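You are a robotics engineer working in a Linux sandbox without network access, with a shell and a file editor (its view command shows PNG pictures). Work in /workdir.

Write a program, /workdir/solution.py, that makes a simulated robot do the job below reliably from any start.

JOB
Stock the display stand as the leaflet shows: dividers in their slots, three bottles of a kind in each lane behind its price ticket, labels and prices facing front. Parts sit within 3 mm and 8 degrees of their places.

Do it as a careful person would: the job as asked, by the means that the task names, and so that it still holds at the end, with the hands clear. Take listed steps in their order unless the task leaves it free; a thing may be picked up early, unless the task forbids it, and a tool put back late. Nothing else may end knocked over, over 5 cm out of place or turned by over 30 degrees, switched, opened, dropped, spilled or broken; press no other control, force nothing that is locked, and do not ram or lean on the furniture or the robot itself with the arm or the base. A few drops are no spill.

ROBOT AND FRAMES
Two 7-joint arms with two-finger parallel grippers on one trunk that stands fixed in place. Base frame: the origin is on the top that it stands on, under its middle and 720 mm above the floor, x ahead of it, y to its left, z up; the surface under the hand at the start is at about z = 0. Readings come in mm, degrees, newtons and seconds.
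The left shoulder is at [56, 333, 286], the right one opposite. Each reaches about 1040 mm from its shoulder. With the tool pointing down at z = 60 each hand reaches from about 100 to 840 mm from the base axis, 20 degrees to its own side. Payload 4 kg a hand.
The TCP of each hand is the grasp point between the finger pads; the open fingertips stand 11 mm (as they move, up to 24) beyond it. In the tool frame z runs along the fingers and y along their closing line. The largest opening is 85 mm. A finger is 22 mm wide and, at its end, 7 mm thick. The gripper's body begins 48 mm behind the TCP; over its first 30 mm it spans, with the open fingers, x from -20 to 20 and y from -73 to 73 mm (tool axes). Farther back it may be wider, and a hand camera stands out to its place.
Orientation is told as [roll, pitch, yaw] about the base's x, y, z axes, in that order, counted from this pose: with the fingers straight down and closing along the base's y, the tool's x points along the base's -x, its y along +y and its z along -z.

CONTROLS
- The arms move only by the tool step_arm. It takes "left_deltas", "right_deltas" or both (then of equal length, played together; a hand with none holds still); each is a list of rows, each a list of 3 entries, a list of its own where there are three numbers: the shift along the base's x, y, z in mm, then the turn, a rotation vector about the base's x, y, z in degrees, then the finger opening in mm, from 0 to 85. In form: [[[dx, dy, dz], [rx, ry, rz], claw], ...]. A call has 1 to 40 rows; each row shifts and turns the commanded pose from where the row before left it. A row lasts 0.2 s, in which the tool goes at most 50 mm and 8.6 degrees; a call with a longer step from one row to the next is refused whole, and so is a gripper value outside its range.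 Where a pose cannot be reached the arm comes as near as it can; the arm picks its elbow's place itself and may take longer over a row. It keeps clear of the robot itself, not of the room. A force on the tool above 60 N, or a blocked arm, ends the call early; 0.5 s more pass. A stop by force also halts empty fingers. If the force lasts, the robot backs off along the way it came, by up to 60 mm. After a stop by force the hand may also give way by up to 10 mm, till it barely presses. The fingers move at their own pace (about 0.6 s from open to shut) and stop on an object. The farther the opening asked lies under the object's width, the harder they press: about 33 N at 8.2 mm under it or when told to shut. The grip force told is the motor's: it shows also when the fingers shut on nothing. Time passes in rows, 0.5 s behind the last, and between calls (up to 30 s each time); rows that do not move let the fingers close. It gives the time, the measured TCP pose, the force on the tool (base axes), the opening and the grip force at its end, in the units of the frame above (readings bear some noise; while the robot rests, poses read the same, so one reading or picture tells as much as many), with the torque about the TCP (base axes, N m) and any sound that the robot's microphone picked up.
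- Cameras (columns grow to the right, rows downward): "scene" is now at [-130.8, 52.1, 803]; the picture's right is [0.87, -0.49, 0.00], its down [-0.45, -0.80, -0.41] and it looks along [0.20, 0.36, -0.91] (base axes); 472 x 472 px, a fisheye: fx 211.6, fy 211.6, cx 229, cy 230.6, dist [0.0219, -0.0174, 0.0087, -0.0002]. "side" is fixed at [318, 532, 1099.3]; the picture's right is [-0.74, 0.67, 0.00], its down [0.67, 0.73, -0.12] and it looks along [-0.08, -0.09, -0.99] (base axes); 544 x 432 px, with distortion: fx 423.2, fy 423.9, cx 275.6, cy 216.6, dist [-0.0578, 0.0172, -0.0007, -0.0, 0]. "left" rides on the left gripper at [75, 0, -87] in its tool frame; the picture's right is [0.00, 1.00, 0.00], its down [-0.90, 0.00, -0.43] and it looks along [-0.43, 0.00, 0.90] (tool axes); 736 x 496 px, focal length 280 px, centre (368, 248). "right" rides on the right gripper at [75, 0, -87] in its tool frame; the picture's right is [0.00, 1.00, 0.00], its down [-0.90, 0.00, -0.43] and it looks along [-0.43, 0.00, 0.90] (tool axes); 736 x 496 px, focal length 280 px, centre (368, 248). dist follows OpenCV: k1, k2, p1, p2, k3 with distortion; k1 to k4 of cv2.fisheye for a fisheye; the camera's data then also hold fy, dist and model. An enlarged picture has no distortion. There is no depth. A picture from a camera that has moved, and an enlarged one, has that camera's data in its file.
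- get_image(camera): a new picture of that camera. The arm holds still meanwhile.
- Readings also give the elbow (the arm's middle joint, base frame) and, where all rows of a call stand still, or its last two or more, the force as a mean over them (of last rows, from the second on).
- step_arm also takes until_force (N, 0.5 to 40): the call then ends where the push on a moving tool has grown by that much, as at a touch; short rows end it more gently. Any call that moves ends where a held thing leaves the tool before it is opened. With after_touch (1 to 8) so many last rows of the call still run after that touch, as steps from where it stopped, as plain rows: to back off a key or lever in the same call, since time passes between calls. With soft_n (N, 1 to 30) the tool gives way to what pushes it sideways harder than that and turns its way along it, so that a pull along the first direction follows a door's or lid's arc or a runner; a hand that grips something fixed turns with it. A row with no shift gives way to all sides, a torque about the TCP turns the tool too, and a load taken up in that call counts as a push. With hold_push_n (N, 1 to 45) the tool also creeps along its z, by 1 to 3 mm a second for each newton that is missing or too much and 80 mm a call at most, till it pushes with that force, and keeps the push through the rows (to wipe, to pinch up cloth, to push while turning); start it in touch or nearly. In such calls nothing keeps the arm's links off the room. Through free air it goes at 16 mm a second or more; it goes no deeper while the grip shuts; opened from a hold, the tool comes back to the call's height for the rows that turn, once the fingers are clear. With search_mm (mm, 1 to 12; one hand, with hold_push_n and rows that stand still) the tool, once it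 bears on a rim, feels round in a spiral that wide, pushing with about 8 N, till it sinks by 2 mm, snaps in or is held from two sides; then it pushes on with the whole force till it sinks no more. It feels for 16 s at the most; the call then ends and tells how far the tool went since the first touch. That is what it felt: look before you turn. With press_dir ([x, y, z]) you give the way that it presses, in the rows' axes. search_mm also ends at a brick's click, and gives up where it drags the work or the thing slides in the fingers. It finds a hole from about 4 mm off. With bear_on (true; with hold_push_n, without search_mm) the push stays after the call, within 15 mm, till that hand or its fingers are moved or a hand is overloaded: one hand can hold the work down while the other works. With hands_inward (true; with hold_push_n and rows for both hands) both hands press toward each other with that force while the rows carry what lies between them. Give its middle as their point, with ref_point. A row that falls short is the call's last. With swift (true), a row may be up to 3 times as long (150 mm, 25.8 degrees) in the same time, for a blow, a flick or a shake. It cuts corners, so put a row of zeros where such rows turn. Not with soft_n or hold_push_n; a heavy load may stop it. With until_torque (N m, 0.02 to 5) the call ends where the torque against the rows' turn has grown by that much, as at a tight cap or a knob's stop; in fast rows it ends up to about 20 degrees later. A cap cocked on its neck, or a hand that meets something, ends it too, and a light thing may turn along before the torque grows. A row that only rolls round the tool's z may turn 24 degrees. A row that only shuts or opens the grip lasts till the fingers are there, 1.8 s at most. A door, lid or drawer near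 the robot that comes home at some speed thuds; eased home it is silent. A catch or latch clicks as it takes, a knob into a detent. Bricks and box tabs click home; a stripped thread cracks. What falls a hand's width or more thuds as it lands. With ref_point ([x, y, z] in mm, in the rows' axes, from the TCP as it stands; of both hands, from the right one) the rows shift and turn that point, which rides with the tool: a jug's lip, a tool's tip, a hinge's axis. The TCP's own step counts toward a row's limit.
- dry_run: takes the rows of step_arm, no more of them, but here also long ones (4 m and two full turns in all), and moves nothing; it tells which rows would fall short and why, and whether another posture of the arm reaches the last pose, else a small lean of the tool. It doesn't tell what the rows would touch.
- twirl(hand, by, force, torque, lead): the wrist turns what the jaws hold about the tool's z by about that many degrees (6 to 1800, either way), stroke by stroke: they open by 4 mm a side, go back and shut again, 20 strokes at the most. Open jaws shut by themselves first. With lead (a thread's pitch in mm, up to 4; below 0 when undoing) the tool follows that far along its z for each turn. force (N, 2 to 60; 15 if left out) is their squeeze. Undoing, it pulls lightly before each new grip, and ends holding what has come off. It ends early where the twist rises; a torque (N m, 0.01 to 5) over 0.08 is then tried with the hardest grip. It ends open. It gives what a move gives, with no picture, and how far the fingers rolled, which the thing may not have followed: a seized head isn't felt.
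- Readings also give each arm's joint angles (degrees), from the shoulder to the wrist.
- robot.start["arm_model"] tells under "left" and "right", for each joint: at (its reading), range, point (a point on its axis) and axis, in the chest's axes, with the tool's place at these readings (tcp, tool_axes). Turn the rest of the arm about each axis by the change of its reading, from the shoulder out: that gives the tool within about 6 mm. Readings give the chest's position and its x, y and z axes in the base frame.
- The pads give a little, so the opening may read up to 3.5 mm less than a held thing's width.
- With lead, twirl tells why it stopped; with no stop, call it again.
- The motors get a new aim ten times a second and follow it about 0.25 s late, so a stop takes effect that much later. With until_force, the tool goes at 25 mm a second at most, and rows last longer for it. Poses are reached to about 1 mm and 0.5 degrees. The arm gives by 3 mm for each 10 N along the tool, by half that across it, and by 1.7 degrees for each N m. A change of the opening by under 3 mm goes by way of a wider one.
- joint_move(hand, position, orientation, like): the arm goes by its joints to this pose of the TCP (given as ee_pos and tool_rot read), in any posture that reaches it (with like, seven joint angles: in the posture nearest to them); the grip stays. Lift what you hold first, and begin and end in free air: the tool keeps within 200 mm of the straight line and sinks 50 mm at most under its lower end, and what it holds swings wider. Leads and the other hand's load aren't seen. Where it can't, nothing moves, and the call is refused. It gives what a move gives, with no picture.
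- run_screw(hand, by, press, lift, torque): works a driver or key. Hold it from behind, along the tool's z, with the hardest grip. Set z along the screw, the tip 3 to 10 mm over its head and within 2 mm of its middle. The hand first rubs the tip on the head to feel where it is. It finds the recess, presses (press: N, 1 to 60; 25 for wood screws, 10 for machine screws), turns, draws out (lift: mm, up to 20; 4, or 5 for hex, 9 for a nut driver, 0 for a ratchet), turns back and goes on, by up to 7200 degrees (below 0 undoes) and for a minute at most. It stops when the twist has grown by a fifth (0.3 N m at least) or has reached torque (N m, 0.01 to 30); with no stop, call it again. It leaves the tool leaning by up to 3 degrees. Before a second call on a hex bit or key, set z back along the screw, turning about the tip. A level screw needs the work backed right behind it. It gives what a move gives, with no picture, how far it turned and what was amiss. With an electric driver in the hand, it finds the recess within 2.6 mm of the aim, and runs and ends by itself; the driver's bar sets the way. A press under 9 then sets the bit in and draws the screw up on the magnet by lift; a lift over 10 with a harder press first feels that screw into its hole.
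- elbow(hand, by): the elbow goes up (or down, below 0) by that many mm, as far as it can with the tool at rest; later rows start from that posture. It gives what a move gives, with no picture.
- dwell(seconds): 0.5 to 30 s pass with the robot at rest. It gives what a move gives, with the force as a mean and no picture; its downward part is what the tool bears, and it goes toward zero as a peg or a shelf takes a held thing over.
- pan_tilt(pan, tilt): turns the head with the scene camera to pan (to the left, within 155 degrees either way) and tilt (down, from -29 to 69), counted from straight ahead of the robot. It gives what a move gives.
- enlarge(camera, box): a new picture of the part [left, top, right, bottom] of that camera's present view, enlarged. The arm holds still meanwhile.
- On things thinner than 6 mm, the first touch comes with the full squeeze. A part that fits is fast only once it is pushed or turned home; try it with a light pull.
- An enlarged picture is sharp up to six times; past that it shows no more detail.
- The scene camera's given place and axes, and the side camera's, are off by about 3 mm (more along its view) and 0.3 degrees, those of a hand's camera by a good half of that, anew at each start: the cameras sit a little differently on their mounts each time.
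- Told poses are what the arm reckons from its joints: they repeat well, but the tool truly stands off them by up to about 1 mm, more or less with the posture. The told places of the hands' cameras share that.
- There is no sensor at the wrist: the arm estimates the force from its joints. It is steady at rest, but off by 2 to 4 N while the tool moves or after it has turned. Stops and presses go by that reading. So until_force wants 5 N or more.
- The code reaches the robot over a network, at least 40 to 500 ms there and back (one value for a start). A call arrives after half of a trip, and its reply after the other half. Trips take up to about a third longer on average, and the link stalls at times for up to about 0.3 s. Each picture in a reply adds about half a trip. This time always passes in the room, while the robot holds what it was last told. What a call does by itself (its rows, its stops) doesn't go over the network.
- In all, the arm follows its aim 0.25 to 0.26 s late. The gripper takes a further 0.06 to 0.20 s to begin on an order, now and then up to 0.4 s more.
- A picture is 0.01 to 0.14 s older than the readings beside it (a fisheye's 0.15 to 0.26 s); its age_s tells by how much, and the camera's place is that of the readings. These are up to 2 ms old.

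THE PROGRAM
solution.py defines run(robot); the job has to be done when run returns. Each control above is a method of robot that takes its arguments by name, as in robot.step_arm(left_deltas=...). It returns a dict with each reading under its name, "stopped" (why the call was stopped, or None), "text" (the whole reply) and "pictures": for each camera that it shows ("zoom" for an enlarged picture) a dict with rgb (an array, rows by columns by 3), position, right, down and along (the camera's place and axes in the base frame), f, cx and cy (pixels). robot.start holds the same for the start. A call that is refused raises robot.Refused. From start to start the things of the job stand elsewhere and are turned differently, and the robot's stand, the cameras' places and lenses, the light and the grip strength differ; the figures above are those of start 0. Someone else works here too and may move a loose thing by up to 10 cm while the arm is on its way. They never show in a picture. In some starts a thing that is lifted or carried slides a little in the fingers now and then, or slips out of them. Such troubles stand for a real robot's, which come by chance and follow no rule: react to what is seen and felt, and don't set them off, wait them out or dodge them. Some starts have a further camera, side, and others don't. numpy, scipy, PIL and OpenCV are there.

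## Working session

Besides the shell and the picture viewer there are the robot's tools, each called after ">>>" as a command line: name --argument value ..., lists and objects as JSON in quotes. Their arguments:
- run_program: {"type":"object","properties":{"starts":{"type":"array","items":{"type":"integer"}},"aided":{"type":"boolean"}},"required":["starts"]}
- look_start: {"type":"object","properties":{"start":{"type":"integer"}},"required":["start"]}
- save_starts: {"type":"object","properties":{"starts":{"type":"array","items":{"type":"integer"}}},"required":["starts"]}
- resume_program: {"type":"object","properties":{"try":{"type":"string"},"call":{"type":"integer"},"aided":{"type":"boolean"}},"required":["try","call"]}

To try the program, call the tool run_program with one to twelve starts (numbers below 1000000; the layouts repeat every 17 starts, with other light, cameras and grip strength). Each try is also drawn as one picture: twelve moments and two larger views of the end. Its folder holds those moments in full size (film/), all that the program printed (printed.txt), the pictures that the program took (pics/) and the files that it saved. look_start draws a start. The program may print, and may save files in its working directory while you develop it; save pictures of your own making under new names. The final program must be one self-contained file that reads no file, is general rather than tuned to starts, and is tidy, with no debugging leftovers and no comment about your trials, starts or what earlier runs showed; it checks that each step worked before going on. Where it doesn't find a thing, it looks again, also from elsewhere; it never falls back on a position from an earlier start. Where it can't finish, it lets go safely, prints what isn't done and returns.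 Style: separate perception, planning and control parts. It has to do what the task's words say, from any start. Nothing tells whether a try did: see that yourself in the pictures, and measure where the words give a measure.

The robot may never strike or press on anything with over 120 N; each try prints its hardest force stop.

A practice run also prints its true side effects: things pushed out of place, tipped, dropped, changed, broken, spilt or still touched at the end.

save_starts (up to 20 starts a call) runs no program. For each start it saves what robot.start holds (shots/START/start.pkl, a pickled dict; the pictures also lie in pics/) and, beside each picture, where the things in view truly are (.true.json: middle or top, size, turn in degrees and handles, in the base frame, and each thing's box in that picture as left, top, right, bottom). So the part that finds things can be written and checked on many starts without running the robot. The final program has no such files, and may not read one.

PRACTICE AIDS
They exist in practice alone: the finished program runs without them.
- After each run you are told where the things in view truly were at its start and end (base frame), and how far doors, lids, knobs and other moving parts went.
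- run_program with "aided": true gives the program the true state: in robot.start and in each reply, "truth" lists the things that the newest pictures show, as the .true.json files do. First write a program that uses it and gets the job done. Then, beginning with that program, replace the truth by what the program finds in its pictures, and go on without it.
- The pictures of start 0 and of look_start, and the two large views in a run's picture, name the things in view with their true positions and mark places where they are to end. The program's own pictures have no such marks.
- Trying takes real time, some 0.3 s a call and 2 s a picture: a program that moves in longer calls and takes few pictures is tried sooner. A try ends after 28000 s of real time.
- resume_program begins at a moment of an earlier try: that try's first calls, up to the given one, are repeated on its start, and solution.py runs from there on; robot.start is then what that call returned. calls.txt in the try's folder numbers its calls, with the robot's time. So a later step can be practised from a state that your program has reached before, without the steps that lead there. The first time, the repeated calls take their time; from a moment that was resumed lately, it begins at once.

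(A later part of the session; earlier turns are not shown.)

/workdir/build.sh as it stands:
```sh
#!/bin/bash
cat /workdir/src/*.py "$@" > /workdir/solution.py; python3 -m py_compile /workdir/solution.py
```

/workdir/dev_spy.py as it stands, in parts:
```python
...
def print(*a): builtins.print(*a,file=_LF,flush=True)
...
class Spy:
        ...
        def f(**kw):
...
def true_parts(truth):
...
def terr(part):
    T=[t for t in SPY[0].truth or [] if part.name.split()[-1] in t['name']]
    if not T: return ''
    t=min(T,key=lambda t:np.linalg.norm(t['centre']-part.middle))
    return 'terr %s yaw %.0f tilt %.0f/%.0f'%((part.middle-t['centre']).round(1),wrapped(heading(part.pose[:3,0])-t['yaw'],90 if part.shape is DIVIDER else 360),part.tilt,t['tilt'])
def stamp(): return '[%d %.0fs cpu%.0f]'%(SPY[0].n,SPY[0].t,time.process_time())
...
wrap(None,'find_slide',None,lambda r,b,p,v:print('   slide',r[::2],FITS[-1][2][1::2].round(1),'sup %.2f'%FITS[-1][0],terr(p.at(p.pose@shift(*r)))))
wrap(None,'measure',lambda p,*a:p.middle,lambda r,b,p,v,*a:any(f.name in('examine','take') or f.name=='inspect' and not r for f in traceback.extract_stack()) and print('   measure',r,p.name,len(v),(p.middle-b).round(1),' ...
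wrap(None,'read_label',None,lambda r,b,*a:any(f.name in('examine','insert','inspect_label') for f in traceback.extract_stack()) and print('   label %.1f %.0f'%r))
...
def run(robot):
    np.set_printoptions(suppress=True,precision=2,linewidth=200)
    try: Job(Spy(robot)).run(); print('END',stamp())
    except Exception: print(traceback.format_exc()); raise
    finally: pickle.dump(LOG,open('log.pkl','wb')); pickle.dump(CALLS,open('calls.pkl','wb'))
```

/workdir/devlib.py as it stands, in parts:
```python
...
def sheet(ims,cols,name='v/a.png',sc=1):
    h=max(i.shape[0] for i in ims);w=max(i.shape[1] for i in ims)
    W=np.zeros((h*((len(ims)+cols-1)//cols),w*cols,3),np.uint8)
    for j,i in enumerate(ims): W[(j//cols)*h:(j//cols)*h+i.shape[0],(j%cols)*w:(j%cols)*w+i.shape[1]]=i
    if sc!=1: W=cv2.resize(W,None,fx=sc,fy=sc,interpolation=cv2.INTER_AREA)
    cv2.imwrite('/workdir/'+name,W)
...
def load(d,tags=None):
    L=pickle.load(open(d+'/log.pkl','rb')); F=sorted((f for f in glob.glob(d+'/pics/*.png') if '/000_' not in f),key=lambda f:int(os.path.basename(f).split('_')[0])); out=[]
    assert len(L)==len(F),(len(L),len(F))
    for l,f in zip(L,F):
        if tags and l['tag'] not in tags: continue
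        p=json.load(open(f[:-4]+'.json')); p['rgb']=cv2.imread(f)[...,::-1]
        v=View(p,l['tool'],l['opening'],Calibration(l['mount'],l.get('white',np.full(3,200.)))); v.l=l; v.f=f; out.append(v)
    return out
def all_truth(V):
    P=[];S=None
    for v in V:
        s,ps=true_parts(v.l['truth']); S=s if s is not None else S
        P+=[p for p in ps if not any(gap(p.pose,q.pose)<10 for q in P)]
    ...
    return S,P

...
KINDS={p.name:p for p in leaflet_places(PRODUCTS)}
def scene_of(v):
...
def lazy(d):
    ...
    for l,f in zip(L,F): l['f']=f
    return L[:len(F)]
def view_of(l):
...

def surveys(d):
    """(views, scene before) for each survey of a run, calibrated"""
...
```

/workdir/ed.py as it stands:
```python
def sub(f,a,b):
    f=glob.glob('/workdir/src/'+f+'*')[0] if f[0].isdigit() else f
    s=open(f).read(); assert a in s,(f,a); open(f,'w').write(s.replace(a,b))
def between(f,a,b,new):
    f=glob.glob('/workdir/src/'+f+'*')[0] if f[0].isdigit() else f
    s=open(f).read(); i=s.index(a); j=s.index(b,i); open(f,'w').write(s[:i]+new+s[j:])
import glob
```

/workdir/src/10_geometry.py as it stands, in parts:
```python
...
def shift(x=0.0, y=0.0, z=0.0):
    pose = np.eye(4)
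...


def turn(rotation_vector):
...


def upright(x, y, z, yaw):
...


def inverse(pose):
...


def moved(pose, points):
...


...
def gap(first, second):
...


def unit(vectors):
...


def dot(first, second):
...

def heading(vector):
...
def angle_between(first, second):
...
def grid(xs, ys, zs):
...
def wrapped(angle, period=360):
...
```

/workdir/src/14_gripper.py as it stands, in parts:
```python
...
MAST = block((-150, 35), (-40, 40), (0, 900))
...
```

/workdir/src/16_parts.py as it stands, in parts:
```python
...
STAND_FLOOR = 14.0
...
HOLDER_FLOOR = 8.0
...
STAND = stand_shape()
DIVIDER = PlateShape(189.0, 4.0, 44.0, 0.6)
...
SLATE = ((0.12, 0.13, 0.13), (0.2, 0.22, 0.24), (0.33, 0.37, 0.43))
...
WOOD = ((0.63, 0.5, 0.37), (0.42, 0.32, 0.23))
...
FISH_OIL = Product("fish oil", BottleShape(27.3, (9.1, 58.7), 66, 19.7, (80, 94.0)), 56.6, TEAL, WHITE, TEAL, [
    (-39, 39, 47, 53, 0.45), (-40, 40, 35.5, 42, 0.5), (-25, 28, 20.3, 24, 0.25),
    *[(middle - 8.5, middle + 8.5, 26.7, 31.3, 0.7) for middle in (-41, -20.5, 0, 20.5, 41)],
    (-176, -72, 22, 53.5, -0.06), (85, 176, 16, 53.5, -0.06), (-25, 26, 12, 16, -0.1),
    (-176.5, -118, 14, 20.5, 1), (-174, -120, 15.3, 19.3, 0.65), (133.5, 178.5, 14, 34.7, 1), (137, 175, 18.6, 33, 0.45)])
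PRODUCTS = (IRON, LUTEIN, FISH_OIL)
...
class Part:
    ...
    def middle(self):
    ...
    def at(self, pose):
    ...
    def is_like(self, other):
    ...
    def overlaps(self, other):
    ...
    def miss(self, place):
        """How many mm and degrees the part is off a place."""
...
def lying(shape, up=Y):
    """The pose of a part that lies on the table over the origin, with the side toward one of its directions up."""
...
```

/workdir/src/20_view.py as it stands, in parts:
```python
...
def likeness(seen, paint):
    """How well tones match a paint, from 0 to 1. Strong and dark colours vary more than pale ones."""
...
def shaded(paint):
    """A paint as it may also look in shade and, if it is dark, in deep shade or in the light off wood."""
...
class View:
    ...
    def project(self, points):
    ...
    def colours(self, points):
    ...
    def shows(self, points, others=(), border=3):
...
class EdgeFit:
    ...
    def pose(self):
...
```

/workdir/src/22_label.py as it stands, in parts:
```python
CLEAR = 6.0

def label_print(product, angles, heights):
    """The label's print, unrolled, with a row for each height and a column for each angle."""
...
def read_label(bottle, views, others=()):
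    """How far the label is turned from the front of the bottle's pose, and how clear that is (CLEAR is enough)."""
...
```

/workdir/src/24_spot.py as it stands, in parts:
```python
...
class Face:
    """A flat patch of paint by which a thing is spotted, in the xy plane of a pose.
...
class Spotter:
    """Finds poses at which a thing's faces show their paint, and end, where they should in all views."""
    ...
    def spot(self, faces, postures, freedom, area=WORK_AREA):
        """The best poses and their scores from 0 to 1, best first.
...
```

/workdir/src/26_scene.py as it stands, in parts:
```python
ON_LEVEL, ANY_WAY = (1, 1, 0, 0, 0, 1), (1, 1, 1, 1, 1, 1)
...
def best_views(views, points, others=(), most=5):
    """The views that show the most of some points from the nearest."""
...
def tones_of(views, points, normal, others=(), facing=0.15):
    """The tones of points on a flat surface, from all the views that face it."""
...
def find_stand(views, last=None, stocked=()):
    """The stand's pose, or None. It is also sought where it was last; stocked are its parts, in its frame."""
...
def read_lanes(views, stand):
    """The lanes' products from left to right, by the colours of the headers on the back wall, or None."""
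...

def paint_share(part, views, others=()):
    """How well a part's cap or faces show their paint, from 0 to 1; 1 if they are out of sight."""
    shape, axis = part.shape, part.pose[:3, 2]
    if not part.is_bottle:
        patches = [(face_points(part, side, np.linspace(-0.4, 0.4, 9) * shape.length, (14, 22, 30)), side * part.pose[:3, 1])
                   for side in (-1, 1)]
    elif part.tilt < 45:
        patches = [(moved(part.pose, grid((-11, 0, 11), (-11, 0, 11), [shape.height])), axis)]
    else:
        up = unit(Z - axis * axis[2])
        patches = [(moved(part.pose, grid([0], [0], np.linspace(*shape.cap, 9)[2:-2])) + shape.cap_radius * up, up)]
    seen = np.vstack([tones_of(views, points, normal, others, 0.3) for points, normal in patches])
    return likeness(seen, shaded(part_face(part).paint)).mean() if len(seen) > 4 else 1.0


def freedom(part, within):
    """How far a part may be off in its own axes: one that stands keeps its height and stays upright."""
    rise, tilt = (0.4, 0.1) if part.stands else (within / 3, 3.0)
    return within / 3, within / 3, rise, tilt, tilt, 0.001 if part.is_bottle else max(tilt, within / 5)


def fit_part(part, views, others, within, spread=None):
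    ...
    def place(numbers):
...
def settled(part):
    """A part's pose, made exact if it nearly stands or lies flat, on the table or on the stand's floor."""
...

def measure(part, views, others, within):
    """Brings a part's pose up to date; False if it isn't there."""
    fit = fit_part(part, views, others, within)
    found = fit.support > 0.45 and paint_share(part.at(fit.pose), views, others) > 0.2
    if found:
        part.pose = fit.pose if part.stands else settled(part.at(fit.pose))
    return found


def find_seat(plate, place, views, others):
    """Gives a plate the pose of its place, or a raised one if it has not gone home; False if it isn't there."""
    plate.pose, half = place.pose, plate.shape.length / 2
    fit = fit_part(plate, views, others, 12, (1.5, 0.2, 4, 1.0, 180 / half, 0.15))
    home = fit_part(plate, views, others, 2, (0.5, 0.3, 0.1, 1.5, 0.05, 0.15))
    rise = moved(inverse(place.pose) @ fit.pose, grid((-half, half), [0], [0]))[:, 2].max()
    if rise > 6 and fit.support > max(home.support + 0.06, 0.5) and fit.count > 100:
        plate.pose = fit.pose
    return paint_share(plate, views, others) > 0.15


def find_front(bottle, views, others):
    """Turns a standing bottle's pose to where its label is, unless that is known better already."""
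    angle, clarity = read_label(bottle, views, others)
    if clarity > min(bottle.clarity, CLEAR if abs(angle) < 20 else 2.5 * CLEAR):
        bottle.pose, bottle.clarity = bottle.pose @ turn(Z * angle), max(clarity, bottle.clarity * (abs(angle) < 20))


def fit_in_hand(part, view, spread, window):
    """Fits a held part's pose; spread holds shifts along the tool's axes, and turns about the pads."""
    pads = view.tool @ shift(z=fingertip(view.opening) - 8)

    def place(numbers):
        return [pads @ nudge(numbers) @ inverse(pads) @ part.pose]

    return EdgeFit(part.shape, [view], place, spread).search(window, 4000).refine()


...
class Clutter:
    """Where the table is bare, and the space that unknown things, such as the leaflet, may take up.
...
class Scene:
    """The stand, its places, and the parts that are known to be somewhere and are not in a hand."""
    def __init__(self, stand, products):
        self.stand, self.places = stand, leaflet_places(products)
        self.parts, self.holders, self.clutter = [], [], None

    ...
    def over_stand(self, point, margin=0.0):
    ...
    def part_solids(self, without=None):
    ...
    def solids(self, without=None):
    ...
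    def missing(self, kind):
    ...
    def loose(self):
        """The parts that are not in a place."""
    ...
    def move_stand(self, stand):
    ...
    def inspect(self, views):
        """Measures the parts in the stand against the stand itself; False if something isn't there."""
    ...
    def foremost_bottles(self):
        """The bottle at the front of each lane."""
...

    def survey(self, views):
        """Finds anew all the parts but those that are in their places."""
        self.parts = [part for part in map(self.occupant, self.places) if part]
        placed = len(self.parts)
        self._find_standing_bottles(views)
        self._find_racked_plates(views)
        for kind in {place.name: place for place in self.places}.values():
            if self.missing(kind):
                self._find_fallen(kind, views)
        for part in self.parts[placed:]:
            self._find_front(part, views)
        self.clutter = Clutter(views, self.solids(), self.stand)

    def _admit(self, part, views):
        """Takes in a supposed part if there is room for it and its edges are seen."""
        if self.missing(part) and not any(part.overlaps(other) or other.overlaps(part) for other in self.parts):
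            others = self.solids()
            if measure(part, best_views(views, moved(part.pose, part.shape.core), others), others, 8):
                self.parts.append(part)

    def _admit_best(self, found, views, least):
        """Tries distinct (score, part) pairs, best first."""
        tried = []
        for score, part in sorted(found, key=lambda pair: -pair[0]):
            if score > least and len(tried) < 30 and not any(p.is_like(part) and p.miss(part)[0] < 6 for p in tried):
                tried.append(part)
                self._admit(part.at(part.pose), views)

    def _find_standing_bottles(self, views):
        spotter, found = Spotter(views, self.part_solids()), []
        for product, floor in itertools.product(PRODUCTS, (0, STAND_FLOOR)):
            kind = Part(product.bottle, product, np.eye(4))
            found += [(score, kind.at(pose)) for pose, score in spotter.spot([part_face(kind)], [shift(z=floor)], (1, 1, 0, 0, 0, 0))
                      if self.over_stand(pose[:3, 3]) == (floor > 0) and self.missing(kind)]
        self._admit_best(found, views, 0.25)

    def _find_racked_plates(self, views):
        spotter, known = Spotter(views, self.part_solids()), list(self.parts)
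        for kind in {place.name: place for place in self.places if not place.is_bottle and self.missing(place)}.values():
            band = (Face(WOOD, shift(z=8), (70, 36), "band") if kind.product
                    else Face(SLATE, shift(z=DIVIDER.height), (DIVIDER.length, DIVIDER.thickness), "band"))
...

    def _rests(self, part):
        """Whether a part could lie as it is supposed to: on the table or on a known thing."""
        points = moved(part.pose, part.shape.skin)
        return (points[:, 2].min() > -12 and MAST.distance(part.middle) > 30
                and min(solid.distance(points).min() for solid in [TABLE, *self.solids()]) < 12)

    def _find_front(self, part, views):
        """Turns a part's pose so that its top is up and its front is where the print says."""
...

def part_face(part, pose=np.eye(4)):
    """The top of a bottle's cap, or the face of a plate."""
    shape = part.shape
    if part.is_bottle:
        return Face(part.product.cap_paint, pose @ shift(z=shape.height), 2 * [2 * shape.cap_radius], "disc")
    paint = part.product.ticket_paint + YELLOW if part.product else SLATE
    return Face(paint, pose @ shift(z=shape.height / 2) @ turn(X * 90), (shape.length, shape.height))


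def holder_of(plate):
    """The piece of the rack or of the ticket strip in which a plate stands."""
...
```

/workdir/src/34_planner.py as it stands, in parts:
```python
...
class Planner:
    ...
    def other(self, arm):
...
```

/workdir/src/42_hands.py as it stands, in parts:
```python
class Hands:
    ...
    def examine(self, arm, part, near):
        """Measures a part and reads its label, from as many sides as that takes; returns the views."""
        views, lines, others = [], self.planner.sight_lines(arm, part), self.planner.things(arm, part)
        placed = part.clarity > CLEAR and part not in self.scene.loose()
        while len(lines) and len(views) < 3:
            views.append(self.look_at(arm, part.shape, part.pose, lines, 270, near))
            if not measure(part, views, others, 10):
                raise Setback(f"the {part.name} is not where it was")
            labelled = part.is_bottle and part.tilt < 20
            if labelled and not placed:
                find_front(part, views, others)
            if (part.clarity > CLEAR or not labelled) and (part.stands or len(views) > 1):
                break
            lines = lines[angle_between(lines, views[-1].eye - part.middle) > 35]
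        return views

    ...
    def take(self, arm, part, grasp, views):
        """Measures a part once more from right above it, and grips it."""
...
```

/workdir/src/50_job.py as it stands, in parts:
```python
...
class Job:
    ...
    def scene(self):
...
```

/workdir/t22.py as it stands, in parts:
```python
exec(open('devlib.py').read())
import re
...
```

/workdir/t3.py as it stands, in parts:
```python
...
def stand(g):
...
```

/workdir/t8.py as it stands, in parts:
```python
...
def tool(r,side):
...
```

```bash
cd /workdir && cat > t34.py <<'E'
exec(open('devlib.py').read())
# close-up label cases of inspections and examines of runs/013
cases=[]
for d in sorted(glob.glob('runs/013_start*')):
    L=lazy(d)
    for k,g in itertools.groupby(L,key=lambda l:l['tag']):
        g=list(g)
        if not(k.endswith('inspect') or k=='examine'): continue
        for l in (g[3:] if k!='examine' else g[:1]):
            v=view_of(l); sc=scene_of(v); S,P=all_truth([v]); ax=unit(v.pose[:3,:3]@np.r_[(v.size/2-v.centre)/v.focal,1])
            p=min(sc.parts if k=='examine' else sc.foremost_bottles(),key=lambda p:angle_between(p.middle-v.eye,ax))
            if not p.is_bottle or not p.stands: continue
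            q=min(P,key=lambda q:gap(q.pose,p.pose)); f=fit_part(p,[v],sc.solids(p),8)
            if gap(q.pose,p.pose)>8 or f.support<0.45: continue
            cases.append(dict(k=k,d=d,l=l,name=p.name,pose=upright(*f.pose[:3,3],heading(q.pose[:3,0])),stand=sc.stand,others=[(o.name,o.pose) for o in sc.parts if o is not p]))
pickle.dump(cases,open('labels2.pkl','wb')); print(len(cases))
E
cat > t35.py <<'E'
exec(open('devlib.py').read())
R=collections.defaultdict(list); ims=[]
for c in pickle.load(open('labels2.pkl','rb')):
    p=KINDS[c['name']].at(c['pose']); v=view_of(c['l']); o=STAND.at(c['stand'])+[s for n,q in c['others'] for s in KINDS[n].at(q).solids]
    a,cl=read_label(p,[v],o); R[c['k'][-7:],c['name'][:4]].append((round(cl),round(a)))
    if c['name'][0]=='f' and c['k']!='examine':
        A,H=np.meshgrid(np.radians(np.arange(-90,90,.7)),np.arange(62,5,-.33)); pts=moved(p.pose,np.stack([27.3*np.sin(A),-27.3*np.cos(A),H],-1))
        im=np.clip(v.colours(pts)[...,::-1]*1.8,0,255).astype(np.uint8).copy(); cv2.putText(im,'%d %d'%(cl,a),(2,14),0,.5,(0,0,255)); ims.append(im)
for k in sorted(R): print(*k,' '.join('%d/%d'%r for r in sorted(R[k])))
pr=label_print(FISH_OIL,np.arange(-90,90,.7),np.arange(5,62,.33))[::-1]; ims.append(np.dstack([(60+190*pr).astype(np.uint8)]*3)); sheet(ims,5)
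E
python3 t34.py; time python3 t35.py
```

```text
103
examine fish 6/1 10/-2 13/-1 15/0 15/2 19/-1 19/-1 20/-1 20/-1 28/1 30/0 31/2 33/-1
examine iron 0/41 2/0 20/-1 21/0 27/0 32/0 36/0 37/-1 37/0 39/-1 39/0 43/0 45/0 45/0 50/0 53/0
examine lute 1/129 8/-1 12/-1 15/-2 17/0 21/-2 22/-1 23/-3 27/-1 29/0 30/0 42/0
inspect fish 0/-1 0/0 0/100 1/-2 1/0 1/10 2/-1 2/0 2/0 2/0 2/1 3/0 4/0 4/0 4/1 5/-2 5/0 6/0 6/1 7/0 7/0 7/1 8/0 8/1 9/0
inspect iron 10/0 12/-1 12/1 13/-1 13/2 14/-1 14/-1 15/-1 15/-1 16/-1 16/0 16/0 16/1 17/-1 17/1 18/-1 18/0 18/1 18/1 19/-1 19/0 20/1 21/-1 21/-1 22/1 23/1
inspect lute 10/0 12/0 12/0 13/-2 13/0 18/-1 19/-2 20/0 22/-1 23/-1 26/-1
real	0m2.808s
user	0m5.277s
sys	0m0.223s
```

View /workdir/v/a.png

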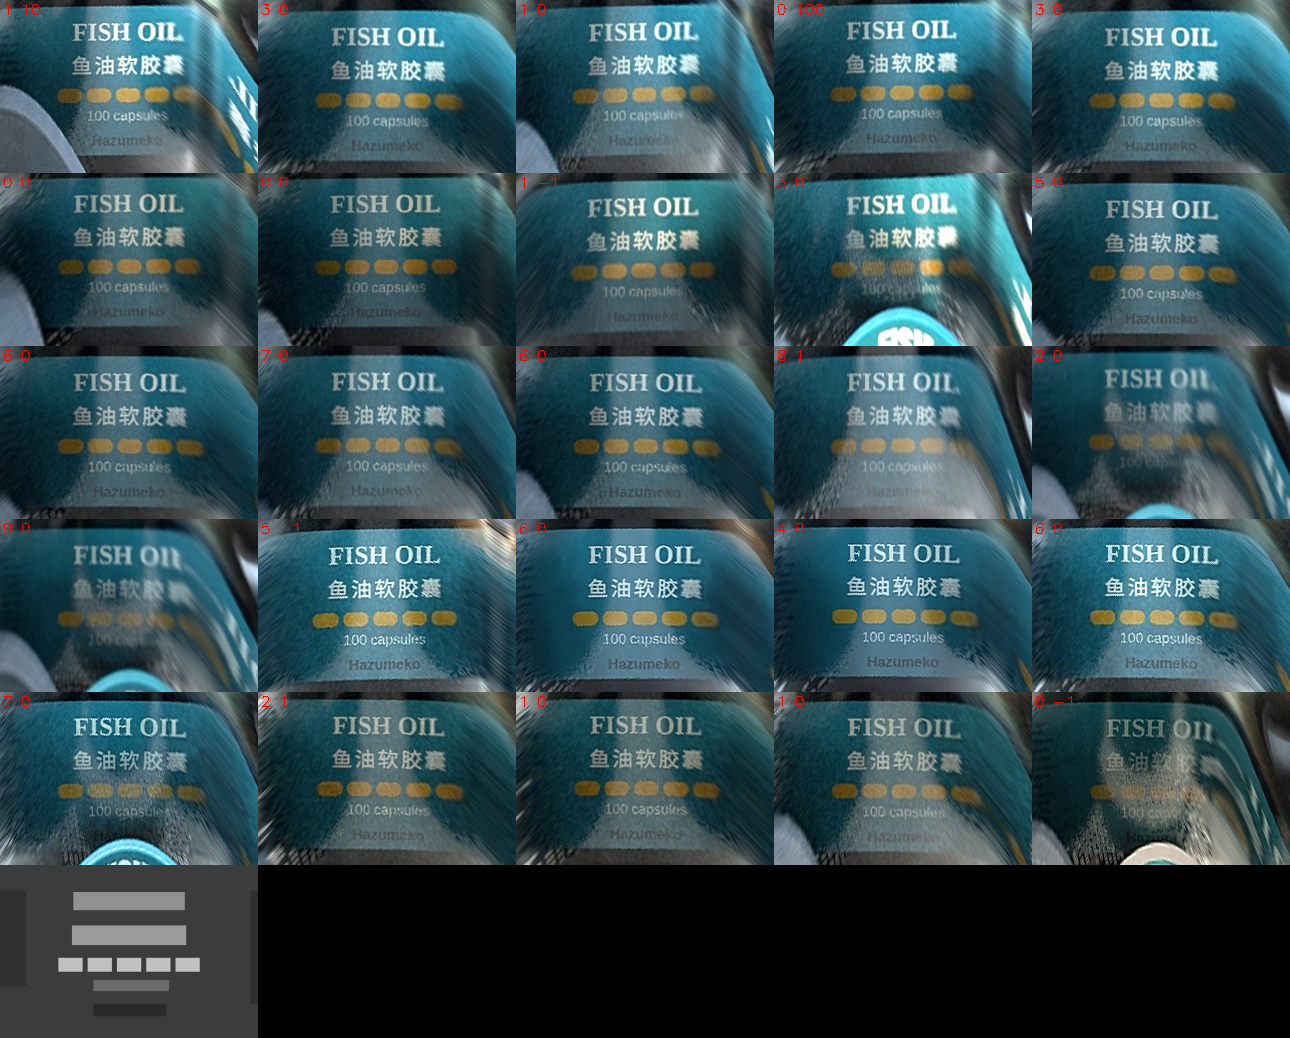

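```bash
cd /workdir && cp src/22_label.py /tmp/22_old.py && cat > e3.py <<'E'
exec(open('ed.py').read())
between('22','def read_label','    best = np.argmax','''def lines_in(pictures, weights):
    """Unrolled pictures as unit vectors, without shading and gloss, which change only slowly from row to row."""
    def smoothed(blur):
        return (ndimage.gaussian_filter(pictures * weights, (0, blur, 1), mode="constant")[:, weights > 0]
                / ndimage.gaussian_filter(weights, (blur, 1), mode="constant")[weights > 0])

    return unit((smoothed(0.5) - smoothed(3.5)) * weights[weights > 0])


def read_label(bottle, views, others=()):
    """How far the label is turned from the front of the bottle's pose, and how clear that is (CLEAR is enough)."""
    angles = np.arange(-180.0, 180, 2)
    heights = np.arange(bottle.shape.label[0] + 3, bottle.shape.label[1] - 2.5, 1.5)
    printed, evidence = label_print(bottle.product, angles, heights), np.zeros(len(angles))
    for view in views:
        eye = moved(inverse(bottle.pose), view.eye)
        columns = np.argmin(abs(wrapped(angles - heading(eye) - 90))) + np.arange(-35, 36)
        around, up = np.meshgrid(np.radians(angles.take(columns, mode="wrap")), heights)
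        outward = np.stack([np.sin(around), -np.cos(around), 0 * up], -1)
        points = bottle.shape.radius * outward + up[..., None] * Z
        seen = dot(outward, unit((eye - points) * [1, 1, 0])) > 0.35
        seen[seen] = view.shows(moved(bottle.pose, points[seen]), others)
        if seen.sum() < 300:
            continue
        facing, scale = seen * dot(outward, unit(eye - points)), view.focal / np.linalg.norm(eye - points[seen].mean(0))
        blur = 0.55 / (scale * facing[seen].mean()), 0.9 / scale
        blurred = ndimage.gaussian_filter(printed, blur, mode=("nearest", "wrap"))
        turned = np.array([blurred.take(columns - int(angle / 2), axis=1, mode="wrap") for angle in angles])
        colours = np.array([view.colours(moved(bottle.pose, points + rise * Z)) for rise in (-2, -1, 0, 1, 2)])
        lightness = np.log((colours @ [0.45, 0.4, 0.15]).clip(0) + 25)
        match = (lines_in(turned, facing) @ lines_in(lightness, facing).T).max(1).clip(0, 0.97)
        evidence -= np.sqrt(min(facing.sum() * scale**2, 1500) / 2) * np.log(1 - match**2)
''')
E
python3 e3.py; time python3 t35.py
cat > t36.py <<'E'
exec(open('devlib.py').read())
if len(sys.argv)>1: exec(open(sys.argv[1]).read())
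R=collections.defaultdict(list)
for c in pickle.load(open('labels.pkl','rb')):
    if c['k']!='examine': continue
    p=KINDS[c['name']].at(c['pose']); V=[view_of(l) for l in c['g']][:1];  o=STAND.at(c['stand'])+[s for n,q in c['others'] for s in KINDS[n].at(q).solids]
    a,cl=read_label(p,V,o); R[c['name'][:4]].append((round(cl),round(a)))
for k in sorted(R): print(k,' '.join('%d/%d'%r for r in sorted(R[k])))
E
python3 t36.py; echo old; python3 t36.py /tmp/22_old.py
```

```text
examine fish 3/0 8/1 9/0 12/-1 12/-1 12/-1 12/0 13/0 14/1 16/-1 17/-1 17/-1 19/1
examine iron 7/0 7/0 10/-1 10/0 12/0 12/0 13/-1 14/0 15/0 16/-1 17/-1 17/0 17/0 19/0 22/0 23/-1
examine lute 0/0 6/-1 7/-1 8/-2 8/-1 9/-1 9/0 11/-1 15/-1 15/-1 22/-1 27/-1
inspect fish 3/0 6/0 8/-1 8/0 9/-2 9/-1 9/-1 9/-1 10/-1 10/0 10/0 11/-1 12/-1 12/0 12/1 12/1 13/0 14/-1 14/0 15/-1 15/0 15/0 15/0 15/0 16/0
inspect iron 9/0 10/-2 11/-2 11/-2 11/1 12/-2 13/-2 13/-2 13/-1 15/1 16/-2 16/0 16/1 17/-2 17/0 17/0 18/0 18/0 18/0 19/-1 19/-1 19/-1 19/1 20/-1 20/0 20/1
inspect lute 12/-1 13/-1 15/-1 15/0 15/0 16/-1 16/-1 17/-1 17/0 17/0 19/1
fish 0/-2 1/1 2/-1 2/124 3/0 6/0 6/2 9/2 10/0 12/-1 12/0 14/-1 14/0 15/-1 17/0 19/-1 19/1 20/0 21/0 22/-1 23/-1 23/0 27/2
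iron 0/-5 0/6 1/2 2/-30 2/1 2/2 4/-2 5/-1 7/-1 7/1 8/1 9/0 9/0 11/-1 11/0 14/0 17/1 20/0 22/-1 23/0 27/-1 28/-1 28/0 30/0 31/0 31/0
lute 2/8 5/-1 6/-1 7/-1 7/0 17/-1 18/-1 18/-1 18/0 19/-1 20/0
old
fish 0/12 1/-18 1/141 2/-156 2/35 2/41 3/3 9/1 10/-1 16/0 17/0 19/0 19/1 20/1 21/-1 25/0 29/0 33/0 35/-1 36/2 39/-1 46/-1 50/-2
iron 0/-103 0/140 0/166 1/-5 1/2 2/86 4/-81 8/0 17/0 23/-2 24/0 25/1 29/0 30/0 32/-1 33/0 38/0 43/-1 43/0 46/0 49/-1 50/0 51/0 51/0 52/0 53/0
lute 2/5 6/0 11/1 17/-2 17/-2 20/-2 23/0 26/-1 27/0 37/-1 39/0
real	0m3.772s
user	0m7.032s
sys	0m0.350s
```

```bash
cd /workdir && cat > e4.py <<'E'
exec(open('ed.py').read())
sub('22','CLEAR = 6.0','CLEAR = 4.5')
between('26','    if clarity > min(bottle.clarity','\n\ndef fit_in_hand','''    if clarity > min(bottle.clarity, CLEAR):
        bottle.pose, bottle.clarity = bottle.pose @ turn(Z * angle), clarity
''')
E
python3 e4.py; cat > t37.py <<'E'
exec(open('devlib.py').read())
R=collections.defaultdict(list)
for d in sorted(glob.glob('runs/013_start[5689]')):
    for l in lazy(d):
        if l['tag'].endswith('_check_load') and 'bottle' in l['load'][0]:
            v=view_of(l); sc=scene_of(v); p=KINDS[l['load'][0]].at(v.tool@l['load'][1]); S,P=true_parts(l['truth']); q=min(P,key=lambda q:np.linalg.norm(q.middle-p.middle))
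            if np.linalg.norm(q.middle-p.middle)>25: continue
            f=fit_in_hand(p,v,(1,1,5,.1,.1,.01),16); p=p.at(f.pose) if f.support>.5 else p
            a,c=read_label(p,[v],sc.solids()); t=wrapped(heading(q.pose[:3,0])-heading(p.pose[:3,0]))
            if c>3 or abs(t)>4: R[p.name].append((round(c),round(a),round(t)))
            else: R[p.name+' low'].append(0)
for k in sorted(R): print(k,len(R[k]) if 'low' in k else ' '.join('%d/%d/%d'%r for r in sorted(R[k])))
E
python3 t37.py
```

```text
fish oil bottle 3/0/1 4/2/1 5/0/-2 8/-2/-2 9/-1/1 10/2/1 11/0/0 11/1/1 12/-2/-3 12/0/-1 14/0/0 14/0/1 14/0/1 15/1/1 16/-1/-1 17/-1/0 19/2/1 22/0/1
fish oil bottle low 10
iron bottle 4/0/1 6/1/0 7/0/1 8/-1/0 8/2/1 8/4/3 11/-1/1 13/2/0 15/-1/0 16/-1/0 17/-1/0 17/0/0 18/-1/0 19/0/1 19/0/1 21/0/1 21/1/1
iron bottle low 7
lutein bottle 1/6/9 3/8/9 4/-48/-34 12/1/2 12/1/2 12/1/2 12/2/1 13/-1/1 13/2/2 15/3/2 26/0/1 30/-1/1
lutein bottle low 9
```

```bash
cd /workdir && cat > t38.py <<'E'
# replay the re-surveys of runs: t38.py run[:k] ...
exec(open('devlib.py').read())
def resurveys(d):
    L=lazy(d); G=[(k,list(g)) for k,g in itertools.groupby(L,key=lambda l:l['tag'])]; out=[]
    for i,(k,g) in enumerate(G):
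        if k=='survey' and g[0]['stand'] is not None and len(g)>=16: out.append((g[:16],G[i+1][1][:6] if i+1<len(G) else []))
    first=next(l for l in L if l['parts']); H=[s for n,p in first['parts'] if 'bottle' not in n for s in holder_of(KINDS[n].at(p))]
    return out,H
def replay(g,ins,H):
    V=[view_of(l) for l in g]; sc=scene_of(V[0]); sc.holders=H
    if ins and 'inspect' in ins[0]['tag']: sc.move_stand(ins[0]['stand']); sc.inspect([view_of(l) for l in ins[:3]])
    return V,sc
if sys.argv[0]=='t38.py':
  for a in sys.argv[1:]:
    d,*ks=a.split(':'); out,H=resurveys('runs/'+d.replace('_','_start'))
    for k in map(int,ks) if ks else range(len(out)):
        t=time.time(); V,sc=replay(*out[k],H); sc.survey(V); T={}
        for v in V:
            for x in v.l['truth'] or []: T[x['name'],tuple(np.round(np.array(x['centre'])/20))]=x
        print(d,k,'n',V[0].l['n'],'%.0fs'%(time.time()-t),'missing',[n for n,p in KINDS.items() if sc.missing(p)],'TRUE',[(x['name'][:12],x['centre'],x['tilt']) for x in T.values() if x['tilt']>4])
        for p in sc.loose():
            x=min(T.values(),key=lambda x:np.linalg.norm(x['centre']-p.middle)); e=p.middle-x['centre']
            if p.tilt>1 or 5<np.linalg.norm(e)<30: print('    ',p.name,p.middle.round(),e.round(1),'%.0f/%.0f'%(p.tilt,x['tilt']))
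E
python3 t38.py 013_2:0:1 013_3:0 > o1.txt & python3 t38.py 013_8 013_9; wait; cat o1.txt; ./build.sh dev_spy.py dev_drop.py
```

```text
013_8 0 n 447 24s missing [] TRUE [('sealed lutei', [238.0, -139.0, 58.0], 63)]
013_9 0 n 290 28s missing [] TRUE []
013_2 0 n 314 31s missing [] TRUE [('sealed iron ', [403.0, 787.0, 26.0], 90)]
     iron bottle [405. 786.  26.] [ 1.6 -1.2  0. ] 90/90
013_2 1 n 359 26s missing [] TRUE [('sealed iron ', [403.0, 787.0, 26.0], 90)]
     iron bottle [406. 786.  33.] [ 2.9 -1.4  6.8] 88/90
013_3 0 n 361 13s missing [] TRUE [('sealed iron ', [416.0, 610.0, 26.0], 90)]
     iron bottle [416. 610.  26.] [ 0.3 -0.   0. ] 90/90
```

```bash
cd /workdir && cat > t39.py <<'E'
# verbose replay of one re-survey: t39.py run k [name]
import sys; sys.argv[0]='x'; exec(open('t38.py').read())
out,H=resurveys('runs/'+sys.argv[1].replace('_','_start')); V,sc=replay(*out[int(sys.argv[2])],H); W=sys.argv[3] if len(sys.argv)>3 else ''
_fp=fit_part; _ab=Scene._admit_best; SC={}
def ab(s,found,*a):
    SC.update({p.pose.tobytes():x for x,p in found}); return _ab(s,found,*a)
Scene._admit_best=ab
def fit_part(p,v,o,*a):
    f=_fp(p,v,o,*a); q=p.at(f.pose)
    if W in p.name: print(p.name,p.middle.round(),'score %.2f'%SC.get(p.pose.tobytes(),-1),'->',q.middle.round(),'tilt %.0f sup %.2f n%.0f paint %.2f'%(q.tilt,f.support,f.count,paint_share(q,v,o)))
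    return f
sc.survey(V)
E
python3 t39.py 013_8 0 'lutein b'
```

```text
lutein bottle [316. 127.  50.] score 0.72 -> [315. 126.  51.] tilt 0 sup 0.85 n1039 paint 0.87
lutein bottle [431. 772.  50.] score 0.37 -> [434. 773.  50.] tilt 0 sup 0.62 n936 paint 0.82
```

```bash
cd /workdir && cat > t40.py <<'E'
# crops of a re-survey round a point: t40.py run k x y z [n]
import sys; sys.argv[0]='x'; exec(open('t38.py').read())
ims=[]
for a in sys.argv[1:]:
    r,k,*p=a.split(','); out,H=resurveys('runs/'+r.replace('_','_start')); V=[view_of(l) for l in out[int(k)][0]]; P=np.array(p,float)
    for v in best_views(V,P+grid((-30,30),(-30,30),(-20,20)),most=4):
        c=v.project(P); s=130*v.focal/np.linalg.norm(v.eye-P)
        ims.append(cv2.resize(cv2.getRectSubPix(v.rgb[...,::-1].astype(np.uint8),(int(2*s),int(2*s)),tuple(map(float,c))),(280,280),interpolation=cv2.INTER_CUBIC))
sheet(ims,4)
E
python3 t40.py 013_8,0,434,773,50 013_8,0,238,-139,58
```

```text
(no output)
```

View /workdir/v/a.png

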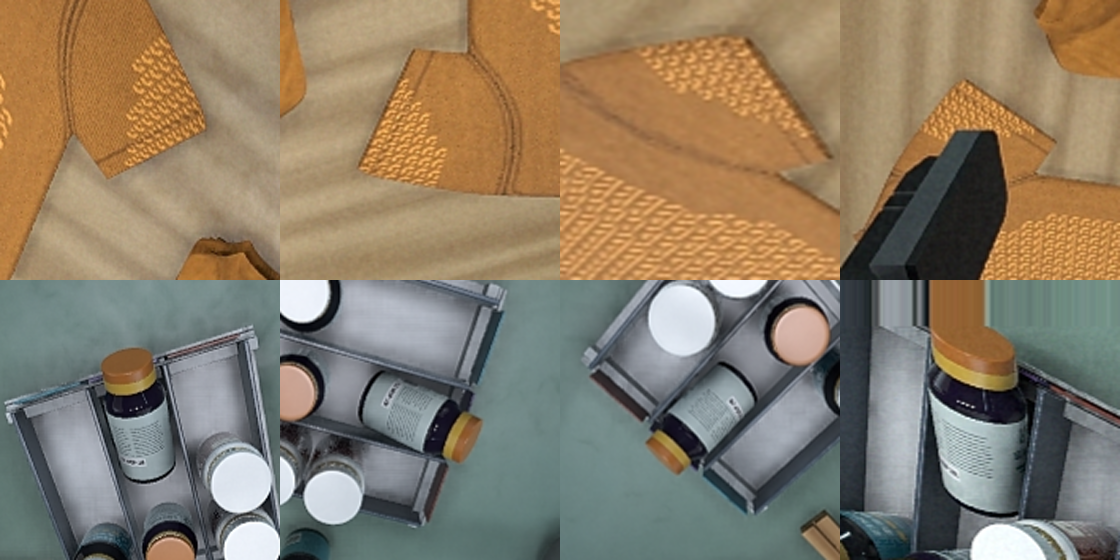

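```bash
cd /workdir && cat > e5.py <<'E'
exec(open('ed.py').read())
between('26','def paint_share','def freedom','''def mantle(radius, heights):
    """Points all round a bottle at some heights, and their normals."""
    angles = np.repeat(np.linspace(0, 2 * np.pi, 16, endpoint=False), len(heights))
    normals = np.column_stack([np.cos(angles), np.sin(angles), 0 * angles])
    return radius * normals + np.outer(np.tile(heights, 16), Z), normals


def share_of(paint, part, patches, views, others):
    """How well some patches (points, normals) of a part show a paint, from 0 to 1; a half if out of sight."""
    seen = np.vstack([tones_of(views, moved(part.pose, points), normals @ part.pose[:3, :3].T, [*others, *part.solids], 0.3)
                      for points, normals in patches])
    return likeness(seen, shaded(paint)).mean() if len(seen) > 4 else 0.5


def paint_share(part, views, others):
    """How well a bottle's cap or a plate's faces show their paint."""
    shape = part.shape
    if part.is_bottle:
        patches = [(grid((-11, 0, 11), (-11, 0, 11), [shape.height]), Z), mantle(shape.cap_radius, [shape.height - 4])]
    else:
        patches = [(grid(np.linspace(-0.4, 0.4, 9) * shape.length, [side * shape.thickness / 2], (14, 22, 30)), side * Y)
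                   for side in (-1, 1)]
    return share_of(part_face(part).paint, part, patches, views, others)


def label_share(bottle, views, others):
    patch = mantle(bottle.shape.radius, np.linspace(*bottle.shape.label, 8)[1:-1])
    return share_of(bottle.product.label_paint, bottle, [patch], views, others)


''')
between('26','def measure(','def find_seat','''def measure(part, views, others, within):
    """Brings a part's pose up to date and returns the share of its edges that are seen; 0 if it isn't there."""
    fit = fit_part(part, views, others, within)
    if fit.support < 0.45 or paint_share(part.at(fit.pose), views, others) < (0.2 if fit.support < 0.8 else 0.05):
        return 0.0
    part.pose = fit.pose if part.stands else settled(part.at(fit.pose))
    return fit.support


''')
between('26','    def survey(self','    def _rests','''    def survey(self, views):
        """Finds anew all the parts but those that are in their places."""
        self.parts = [part for part in map(self.occupant, self.places) if part]
        placed = len(self.parts)
        standing = self._standing_bottles(views)
        self._admit_clear(standing, views, 0.45)
        self._find_racked_plates(views)
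        fallen = [guess for kind in self._missing_kinds() for guess in self._fallen(kind, views)]
        self._admit_likeliest(distinct(standing, 0.2, 8) + distinct(fallen, 0.2, 20), views)
        for part in self.parts[placed:]:
            self._find_front(part, views)
        self.clutter = Clutter(views, self.solids(), self.stand)

    def _missing_kinds(self):
        return list({place.name: place for place in self.places if self.missing(place)}.values())

    def _has_room_for(self, part):
        return self.missing(part) and not any(part.overlaps(other) or other.overlaps(part) for other in self.parts)

    def _is_refuted(self, part):
        return any(part.is_like(other) and part.miss(other)[0] < 12 for other in self.refuted)

    def _credibility(self, part, views):
        """Measures a supposed part, and tells from 0 to 1 how well its edges and paints are seen."""
        others = self.solids()
        views = best_views(views, moved(part.pose, part.shape.core), others)
        support = measure(part, views, others, 8)
        if support and not part.stands:
            support = measure(part, views, others, 8)
        return support * np.sqrt(paint_share(part, views, others) * (label_share(part, views, others) if part.is_bottle else 0.5))

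    def _admit_clear(self, guesses, views, least):
        for part in distinct(guesses, least, 30):
            if self._has_room_for(part) and not self._is_refuted(part) and self._credibility(part, views):
                self.parts.append(part)

    def _admit_likeliest(self, parts, views):
        rated = [(self._credibility(part, views) * (0.4 if self._is_refuted(part) else 1), part)
                 for part in parts if self._has_room_for(part)]
        for credibility, part in sorted(rated, key=lambda pair: -pair[0]):
            if credibility > 0.1 and self._has_room_for(part):
                self.parts.append(part)

    def _standing_bottles(self, views):
        """Guesses, as (score, part), of bottles that stand on the table or in the stand."""
        spotter = Spotter(views, self.part_solids())
        return [(score, kind.at(pose)) for kind in self._missing_kinds() if kind.is_bottle for floor in (0, STAND_FLOOR)
                for pose, score in spotter.spot([part_face(kind)], [shift(z=floor)], (1, 1, 0, 0, 0, 0))
                if self.over_stand(pose[:3, 3]) == (floor > 0)]

    def _find_racked_plates(self, views):
        spotter, known = Spotter(views, self.part_solids()), list(self.parts)
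        for kind in (kind for kind in self._missing_kinds() if not kind.is_bottle):
            band = (Face(WOOD, shift(z=8), (70, 36), "band") if kind.product
                    else Face(SLATE, shift(z=DIVIDER.height), (DIVIDER.length, DIVIDER.thickness), "band"))
            found = spotter.spot([part_face(kind), band], [shift(z=HOLDER_FLOOR)], ON_LEVEL)
            self._admit_clear([(score, kind.at(pose)) for pose, score in found if not self.over_stand(pose[:3, 3])],
                              views, 0.15 if kind.product else 0.27)
        if not self.holders:
            self.holders = [solid for part in self.parts if part not in known for solid in holder_of(part)]

    def _fallen(self, kind, views):
        """Guesses, as (score, part), of a part that lies or leans anywhere."""
        shape = kind.shape
        if kind.is_bottle:
            faces = [Face(paint, shift(z=np.mean(ends)) @ turn(X * 90), (2 * radius, np.ptp(ends)))
                     for paint, radius, ends in ((kind.product.label_paint, shape.radius, shape.label),
                                                 (kind.product.cap_paint, shape.cap_radius, shape.cap))]
            postures = [shift(z=floor) @ lying(shape) for floor in (0, STAND_FLOOR, 45)]
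        else:
            faces = [part_face(kind)]
            postures = [shift(z=height) @ turn(X * roll) @ lying(shape)
                        for height, roll in ((0, 0), (14, 0), (20, 50), (35, 40), (55, 0))]
        found = Spotter(views, self.part_solids() + [MAST]).spot(faces, postures, ANY_WAY)
        return [(score, kind.at(pose)) for pose, score in found if score > 0.2 and self._rests(kind.at(pose))]

''')
sub('26','def part_face','''def distinct(guesses, least, most):
    """Copies of the best parts of (score, part) guesses that lie apart, up to so many of a kind."""
    parts = []
    for score, part in sorted(guesses, key=lambda pair: -pair[0]):
        alike = [other for other in parts if other.is_like(part)]
        if score > least and len(alike) < most and all(np.linalg.norm(other.middle - part.middle) > 6 for other in alike):
            parts.append(part.at(part.pose))
    return parts


def part_face''')
sub('26','self.parts, self.holders, self.clutter = [], [], None','self.parts, self.holders, self.refuted, self.clutter = [], [], [], None')
sub('26','''        self._admit_likeliest(distinct(standing, 0.2, 8) +''','''        standing = [(score, part) for score, part in standing if score > 0.2 and self._has_room_for(part)]
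        self._admit_likeliest(distinct(standing, 0.2, 8) +''')
sub('42','''            if not measure(part, views, others, 10):
''','''            if not measure(part, views, others, 10):
                self.scene.refuted.append(part.at(part.pose))
''')
E
python3 e5.py; cat > t39.py <<'E'
# verbose replay of one re-survey: t39.py run k [name]
import sys; sys.argv[0]='x'; exec(open('t38.py').read())
out,H=resurveys('runs/'+sys.argv[1].replace('_','_start')); V,sc=replay(*out[int(sys.argv[2])],H); W=sys.argv[3] if len(sys.argv)>3 else ''
_c=Scene._credibility; R=[]
def c(s,p,v):
    m=p.middle; r=_c(s,p,v); o=s.solids(); v=best_views(v,moved(p.pose,p.shape.core),o)
    if W in p.name: R.append((r,'%s %s -> %s tilt %.0f cred %.2f sup %.2f paint %.2f label %.2f'%(p.name,m.round(),p.middle.round(),p.tilt,r,fit_part(p,v,o,2).support,paint_share(p,v,o),p.is_bottle and label_share(p,v,o))))
    return r
Scene._credibility=c
sc.survey(V); print(len(R),*[x[1] for x in sorted(R)[::-1][:int(os.environ.get('N',8))]],sep='\n')
E
python3 t39.py 013_8 0 'lutein b' > o1.txt & python3 t39.py 013_2 1 'bottle'; wait; cat o1.txt; cat t16.py
```

```text
23
fish oil bottle [338. 538.  47.] -> [338. 538.  47.] tilt 0 cred 0.72 sup 0.92 paint 0.80 label 0.78
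lutein bottle [238. 544.  50.] -> [238. 544.  50.] tilt 0 cred 0.67 sup 0.92 paint 0.73 label 0.74
iron bottle [410. 790.  38.] -> [404. 786.  26.] tilt 90 cred 0.65 sup 0.93 paint 0.89 label 0.55
fish oil bottle [145. 717.  47.] -> [143. 717.  47.] tilt 0 cred 0.62 sup 0.92 paint 0.61 label 0.75
iron bottle [448. 538.  57.] -> [447. 539.  56.] tilt 0 cred 0.61 sup 0.97 paint 0.78 label 0.51
lutein bottle [285. 640.  50.] -> [286. 640.  50.] tilt 0 cred 0.59 sup 0.92 paint 0.67 label 0.62
lutein bottle [442. 734.  50.] -> [442. 736.  50.] tilt 0 cred 0.57 sup 0.88 paint 0.58 label 0.72
fish oil bottle [442. 629.  47.] -> [442. 630.  47.] tilt 0 cred 0.57 sup 0.86 paint 0.79 label 0.56
19
lutein bottle [ 244. -142.   67.] -> [ 238. -140.   57.] tilt 63 cred 0.72 sup 0.92 paint 0.84 label 0.73
lutein bottle [316. 127.  50.] -> [315. 126.  51.] tilt 0 cred 0.66 sup 0.85 paint 0.81 label 0.75
lutein bottle [ 247. -137.   75.] -> [ 248. -136.   69.] tilt 79 cred 0.53 sup 0.71 paint 0.80 label 0.69
lutein bottle [ 550. -115.   38.] -> [ 546. -110.   40.] tilt 83 cred 0.36 sup 0.65 paint 0.40 label 0.75
lutein bottle [ 513. -104.   47.] -> [ 514. -111.   50.] tilt 76 cred 0.29 sup 0.63 paint 0.29 label 0.76
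lutein bottle [ 232. -161.   86.] -> [ 227. -160.   82.] tilt 96 cred 0.23 sup 0.47 paint 0.33 label 0.55
lutein bottle [225. 595.  50.] -> [229. 599.  51.] tilt 0 cred 0.02 sup 0.47 paint 0.59 label 0.00
lutein bottle [258. 589.  50.] -> [257. 586.  51.] tilt 0 cred 0.00 sup 0.45 paint 0.59 label 0.00
exec(open('devlib.py').read())
for d in sys.argv[1:]:
    t0=time.time()
    V=survey_views(d); S,P=all_truth(V)
    st=find_stand(V); print(d,len(V),'stand',None if st is None else ((st-S)[:3,3],turn_between(S,st)),time.time()-t0)
    pr=read_lanes(V,st); print([p.name for p in pr])
    sc=Scene(st,pr); sc.survey(V)
    print('missing',sorted({p.name for p in sc.places if sc.missing(p)}),time.time()-t0)
    print(' '.join('%s %.1f/%.0f'%(p.name[:3],*min([p.miss(q) for q in P if q.shape is p.shape])) for p in sc.parts))
```

```bash
cd /workdir && sed -i 's/and self._credibility(part, views):/and self._credibility(part, views) > 0.1:/' src/26_scene.py && cat > t16.py <<'E'
exec(open('devlib.py').read())
_c=Scene._credibility; R={}
def c(s,p,v): R[id(p)]=r=_c(s,p,v); return r
Scene._credibility=c
for d in sys.argv[1:]:
    t0=time.time()
    V=next(surveys(d)); S,P=all_truth(V) if V[0].l['truth'] else (None,[])
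    st=find_stand(V); pr=read_lanes(V,st)
    sc=Scene(st,pr); sc.survey(V)
    E=sorted(round(min([p.miss(q)[0] for q in P if q.shape is p.shape],default=0),1) for p in sc.parts)
    print(d[5:],pr==PRODUCTS,'missing',sorted({p.name for p in sc.places if sc.missing(p)}),'%.0fs'%(time.time()-t0),'worst',*E[-3:],'cred',*['%.2f %s'%x for x in sorted((R[id(p)],p.name) for p in sc.parts)[:2]],'tilted',[p.name for p in sc.parts if p.tilt>1])
E
python3 t16.py runs/013_start* > o1.txt & python3 t16.py runs/011_start{0,1,4,7,13} runs/009_start16; wait; cat o1.txt
```

```text
011_start0 True missing [] 63s worst 1.8 2.7 164.9 cred 0.44 divider 0.45 iron bottle tilted []
011_start1 True missing [] 79s worst 2.4 3.1 119.2 cred 0.37 fish oil ticket 0.39 lutein ticket tilted []
011_start4 True missing [] 60s worst 2.3 2.6 190.8 cred 0.45 iron bottle 0.45 iron ticket tilted []
011_start7 True missing [] 50s worst 1.5 1.5 161.0 cred 0.36 fish oil ticket 0.36 iron bottle tilted []
011_start13 True missing [] 60s worst 1.5 1.6 137.7 cred 0.38 divider 0.40 lutein ticket tilted []
009_start16 True missing [] 65s worst 2.6 3.5 107.3 cred 0.42 fish oil ticket 0.43 fish oil bottle tilted []
013_start2 True missing [] 63s worst 2.4 2.9 183.8 cred 0.41 divider 0.45 lutein ticket tilted []
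013_start3 True missing [] 78s worst 1.9 2.5 84.8 cred 0.39 divider 0.42 divider tilted []
013_start5 True missing [] 67s worst 2.4 2.6 149.9 cred 0.33 lutein ticket 0.35 fish oil ticket tilted []
013_start6 True missing [] 56s worst 1.8 2.1 168.4 cred 0.34 fish oil ticket 0.36 divider tilted []
013_start8 True missing [] 63s worst 1.5 1.5 2.1 cred 0.33 iron bottle 0.42 iron bottle tilted []
013_start9 True missing [] 53s worst 1.8 1.9 147.8 cred 0.27 fish oil ticket 0.43 lutein ticket tilted []
```

```bash
cd /workdir && sed -i "s/print('   measure',r,p.name/print('   measure',r>0,p.name/" dev_spy.py && ./build.sh dev_spy.py dev_drop.py && python3 t31.py 2>&1 | tail -3
```

```text
0.0/0 0.0/0 0.0/0 0.0/0 0.0/0 5.8/8 0.0/0 - - - - - - - - -
True
0.0/0 0.0/0 0.0/0 0.0/0 0.0/0 0.0/0 0.0/0 0.8/0 0.5/2 1.4/0 1.4/0 1.1/0 0.5/1 - - -
```

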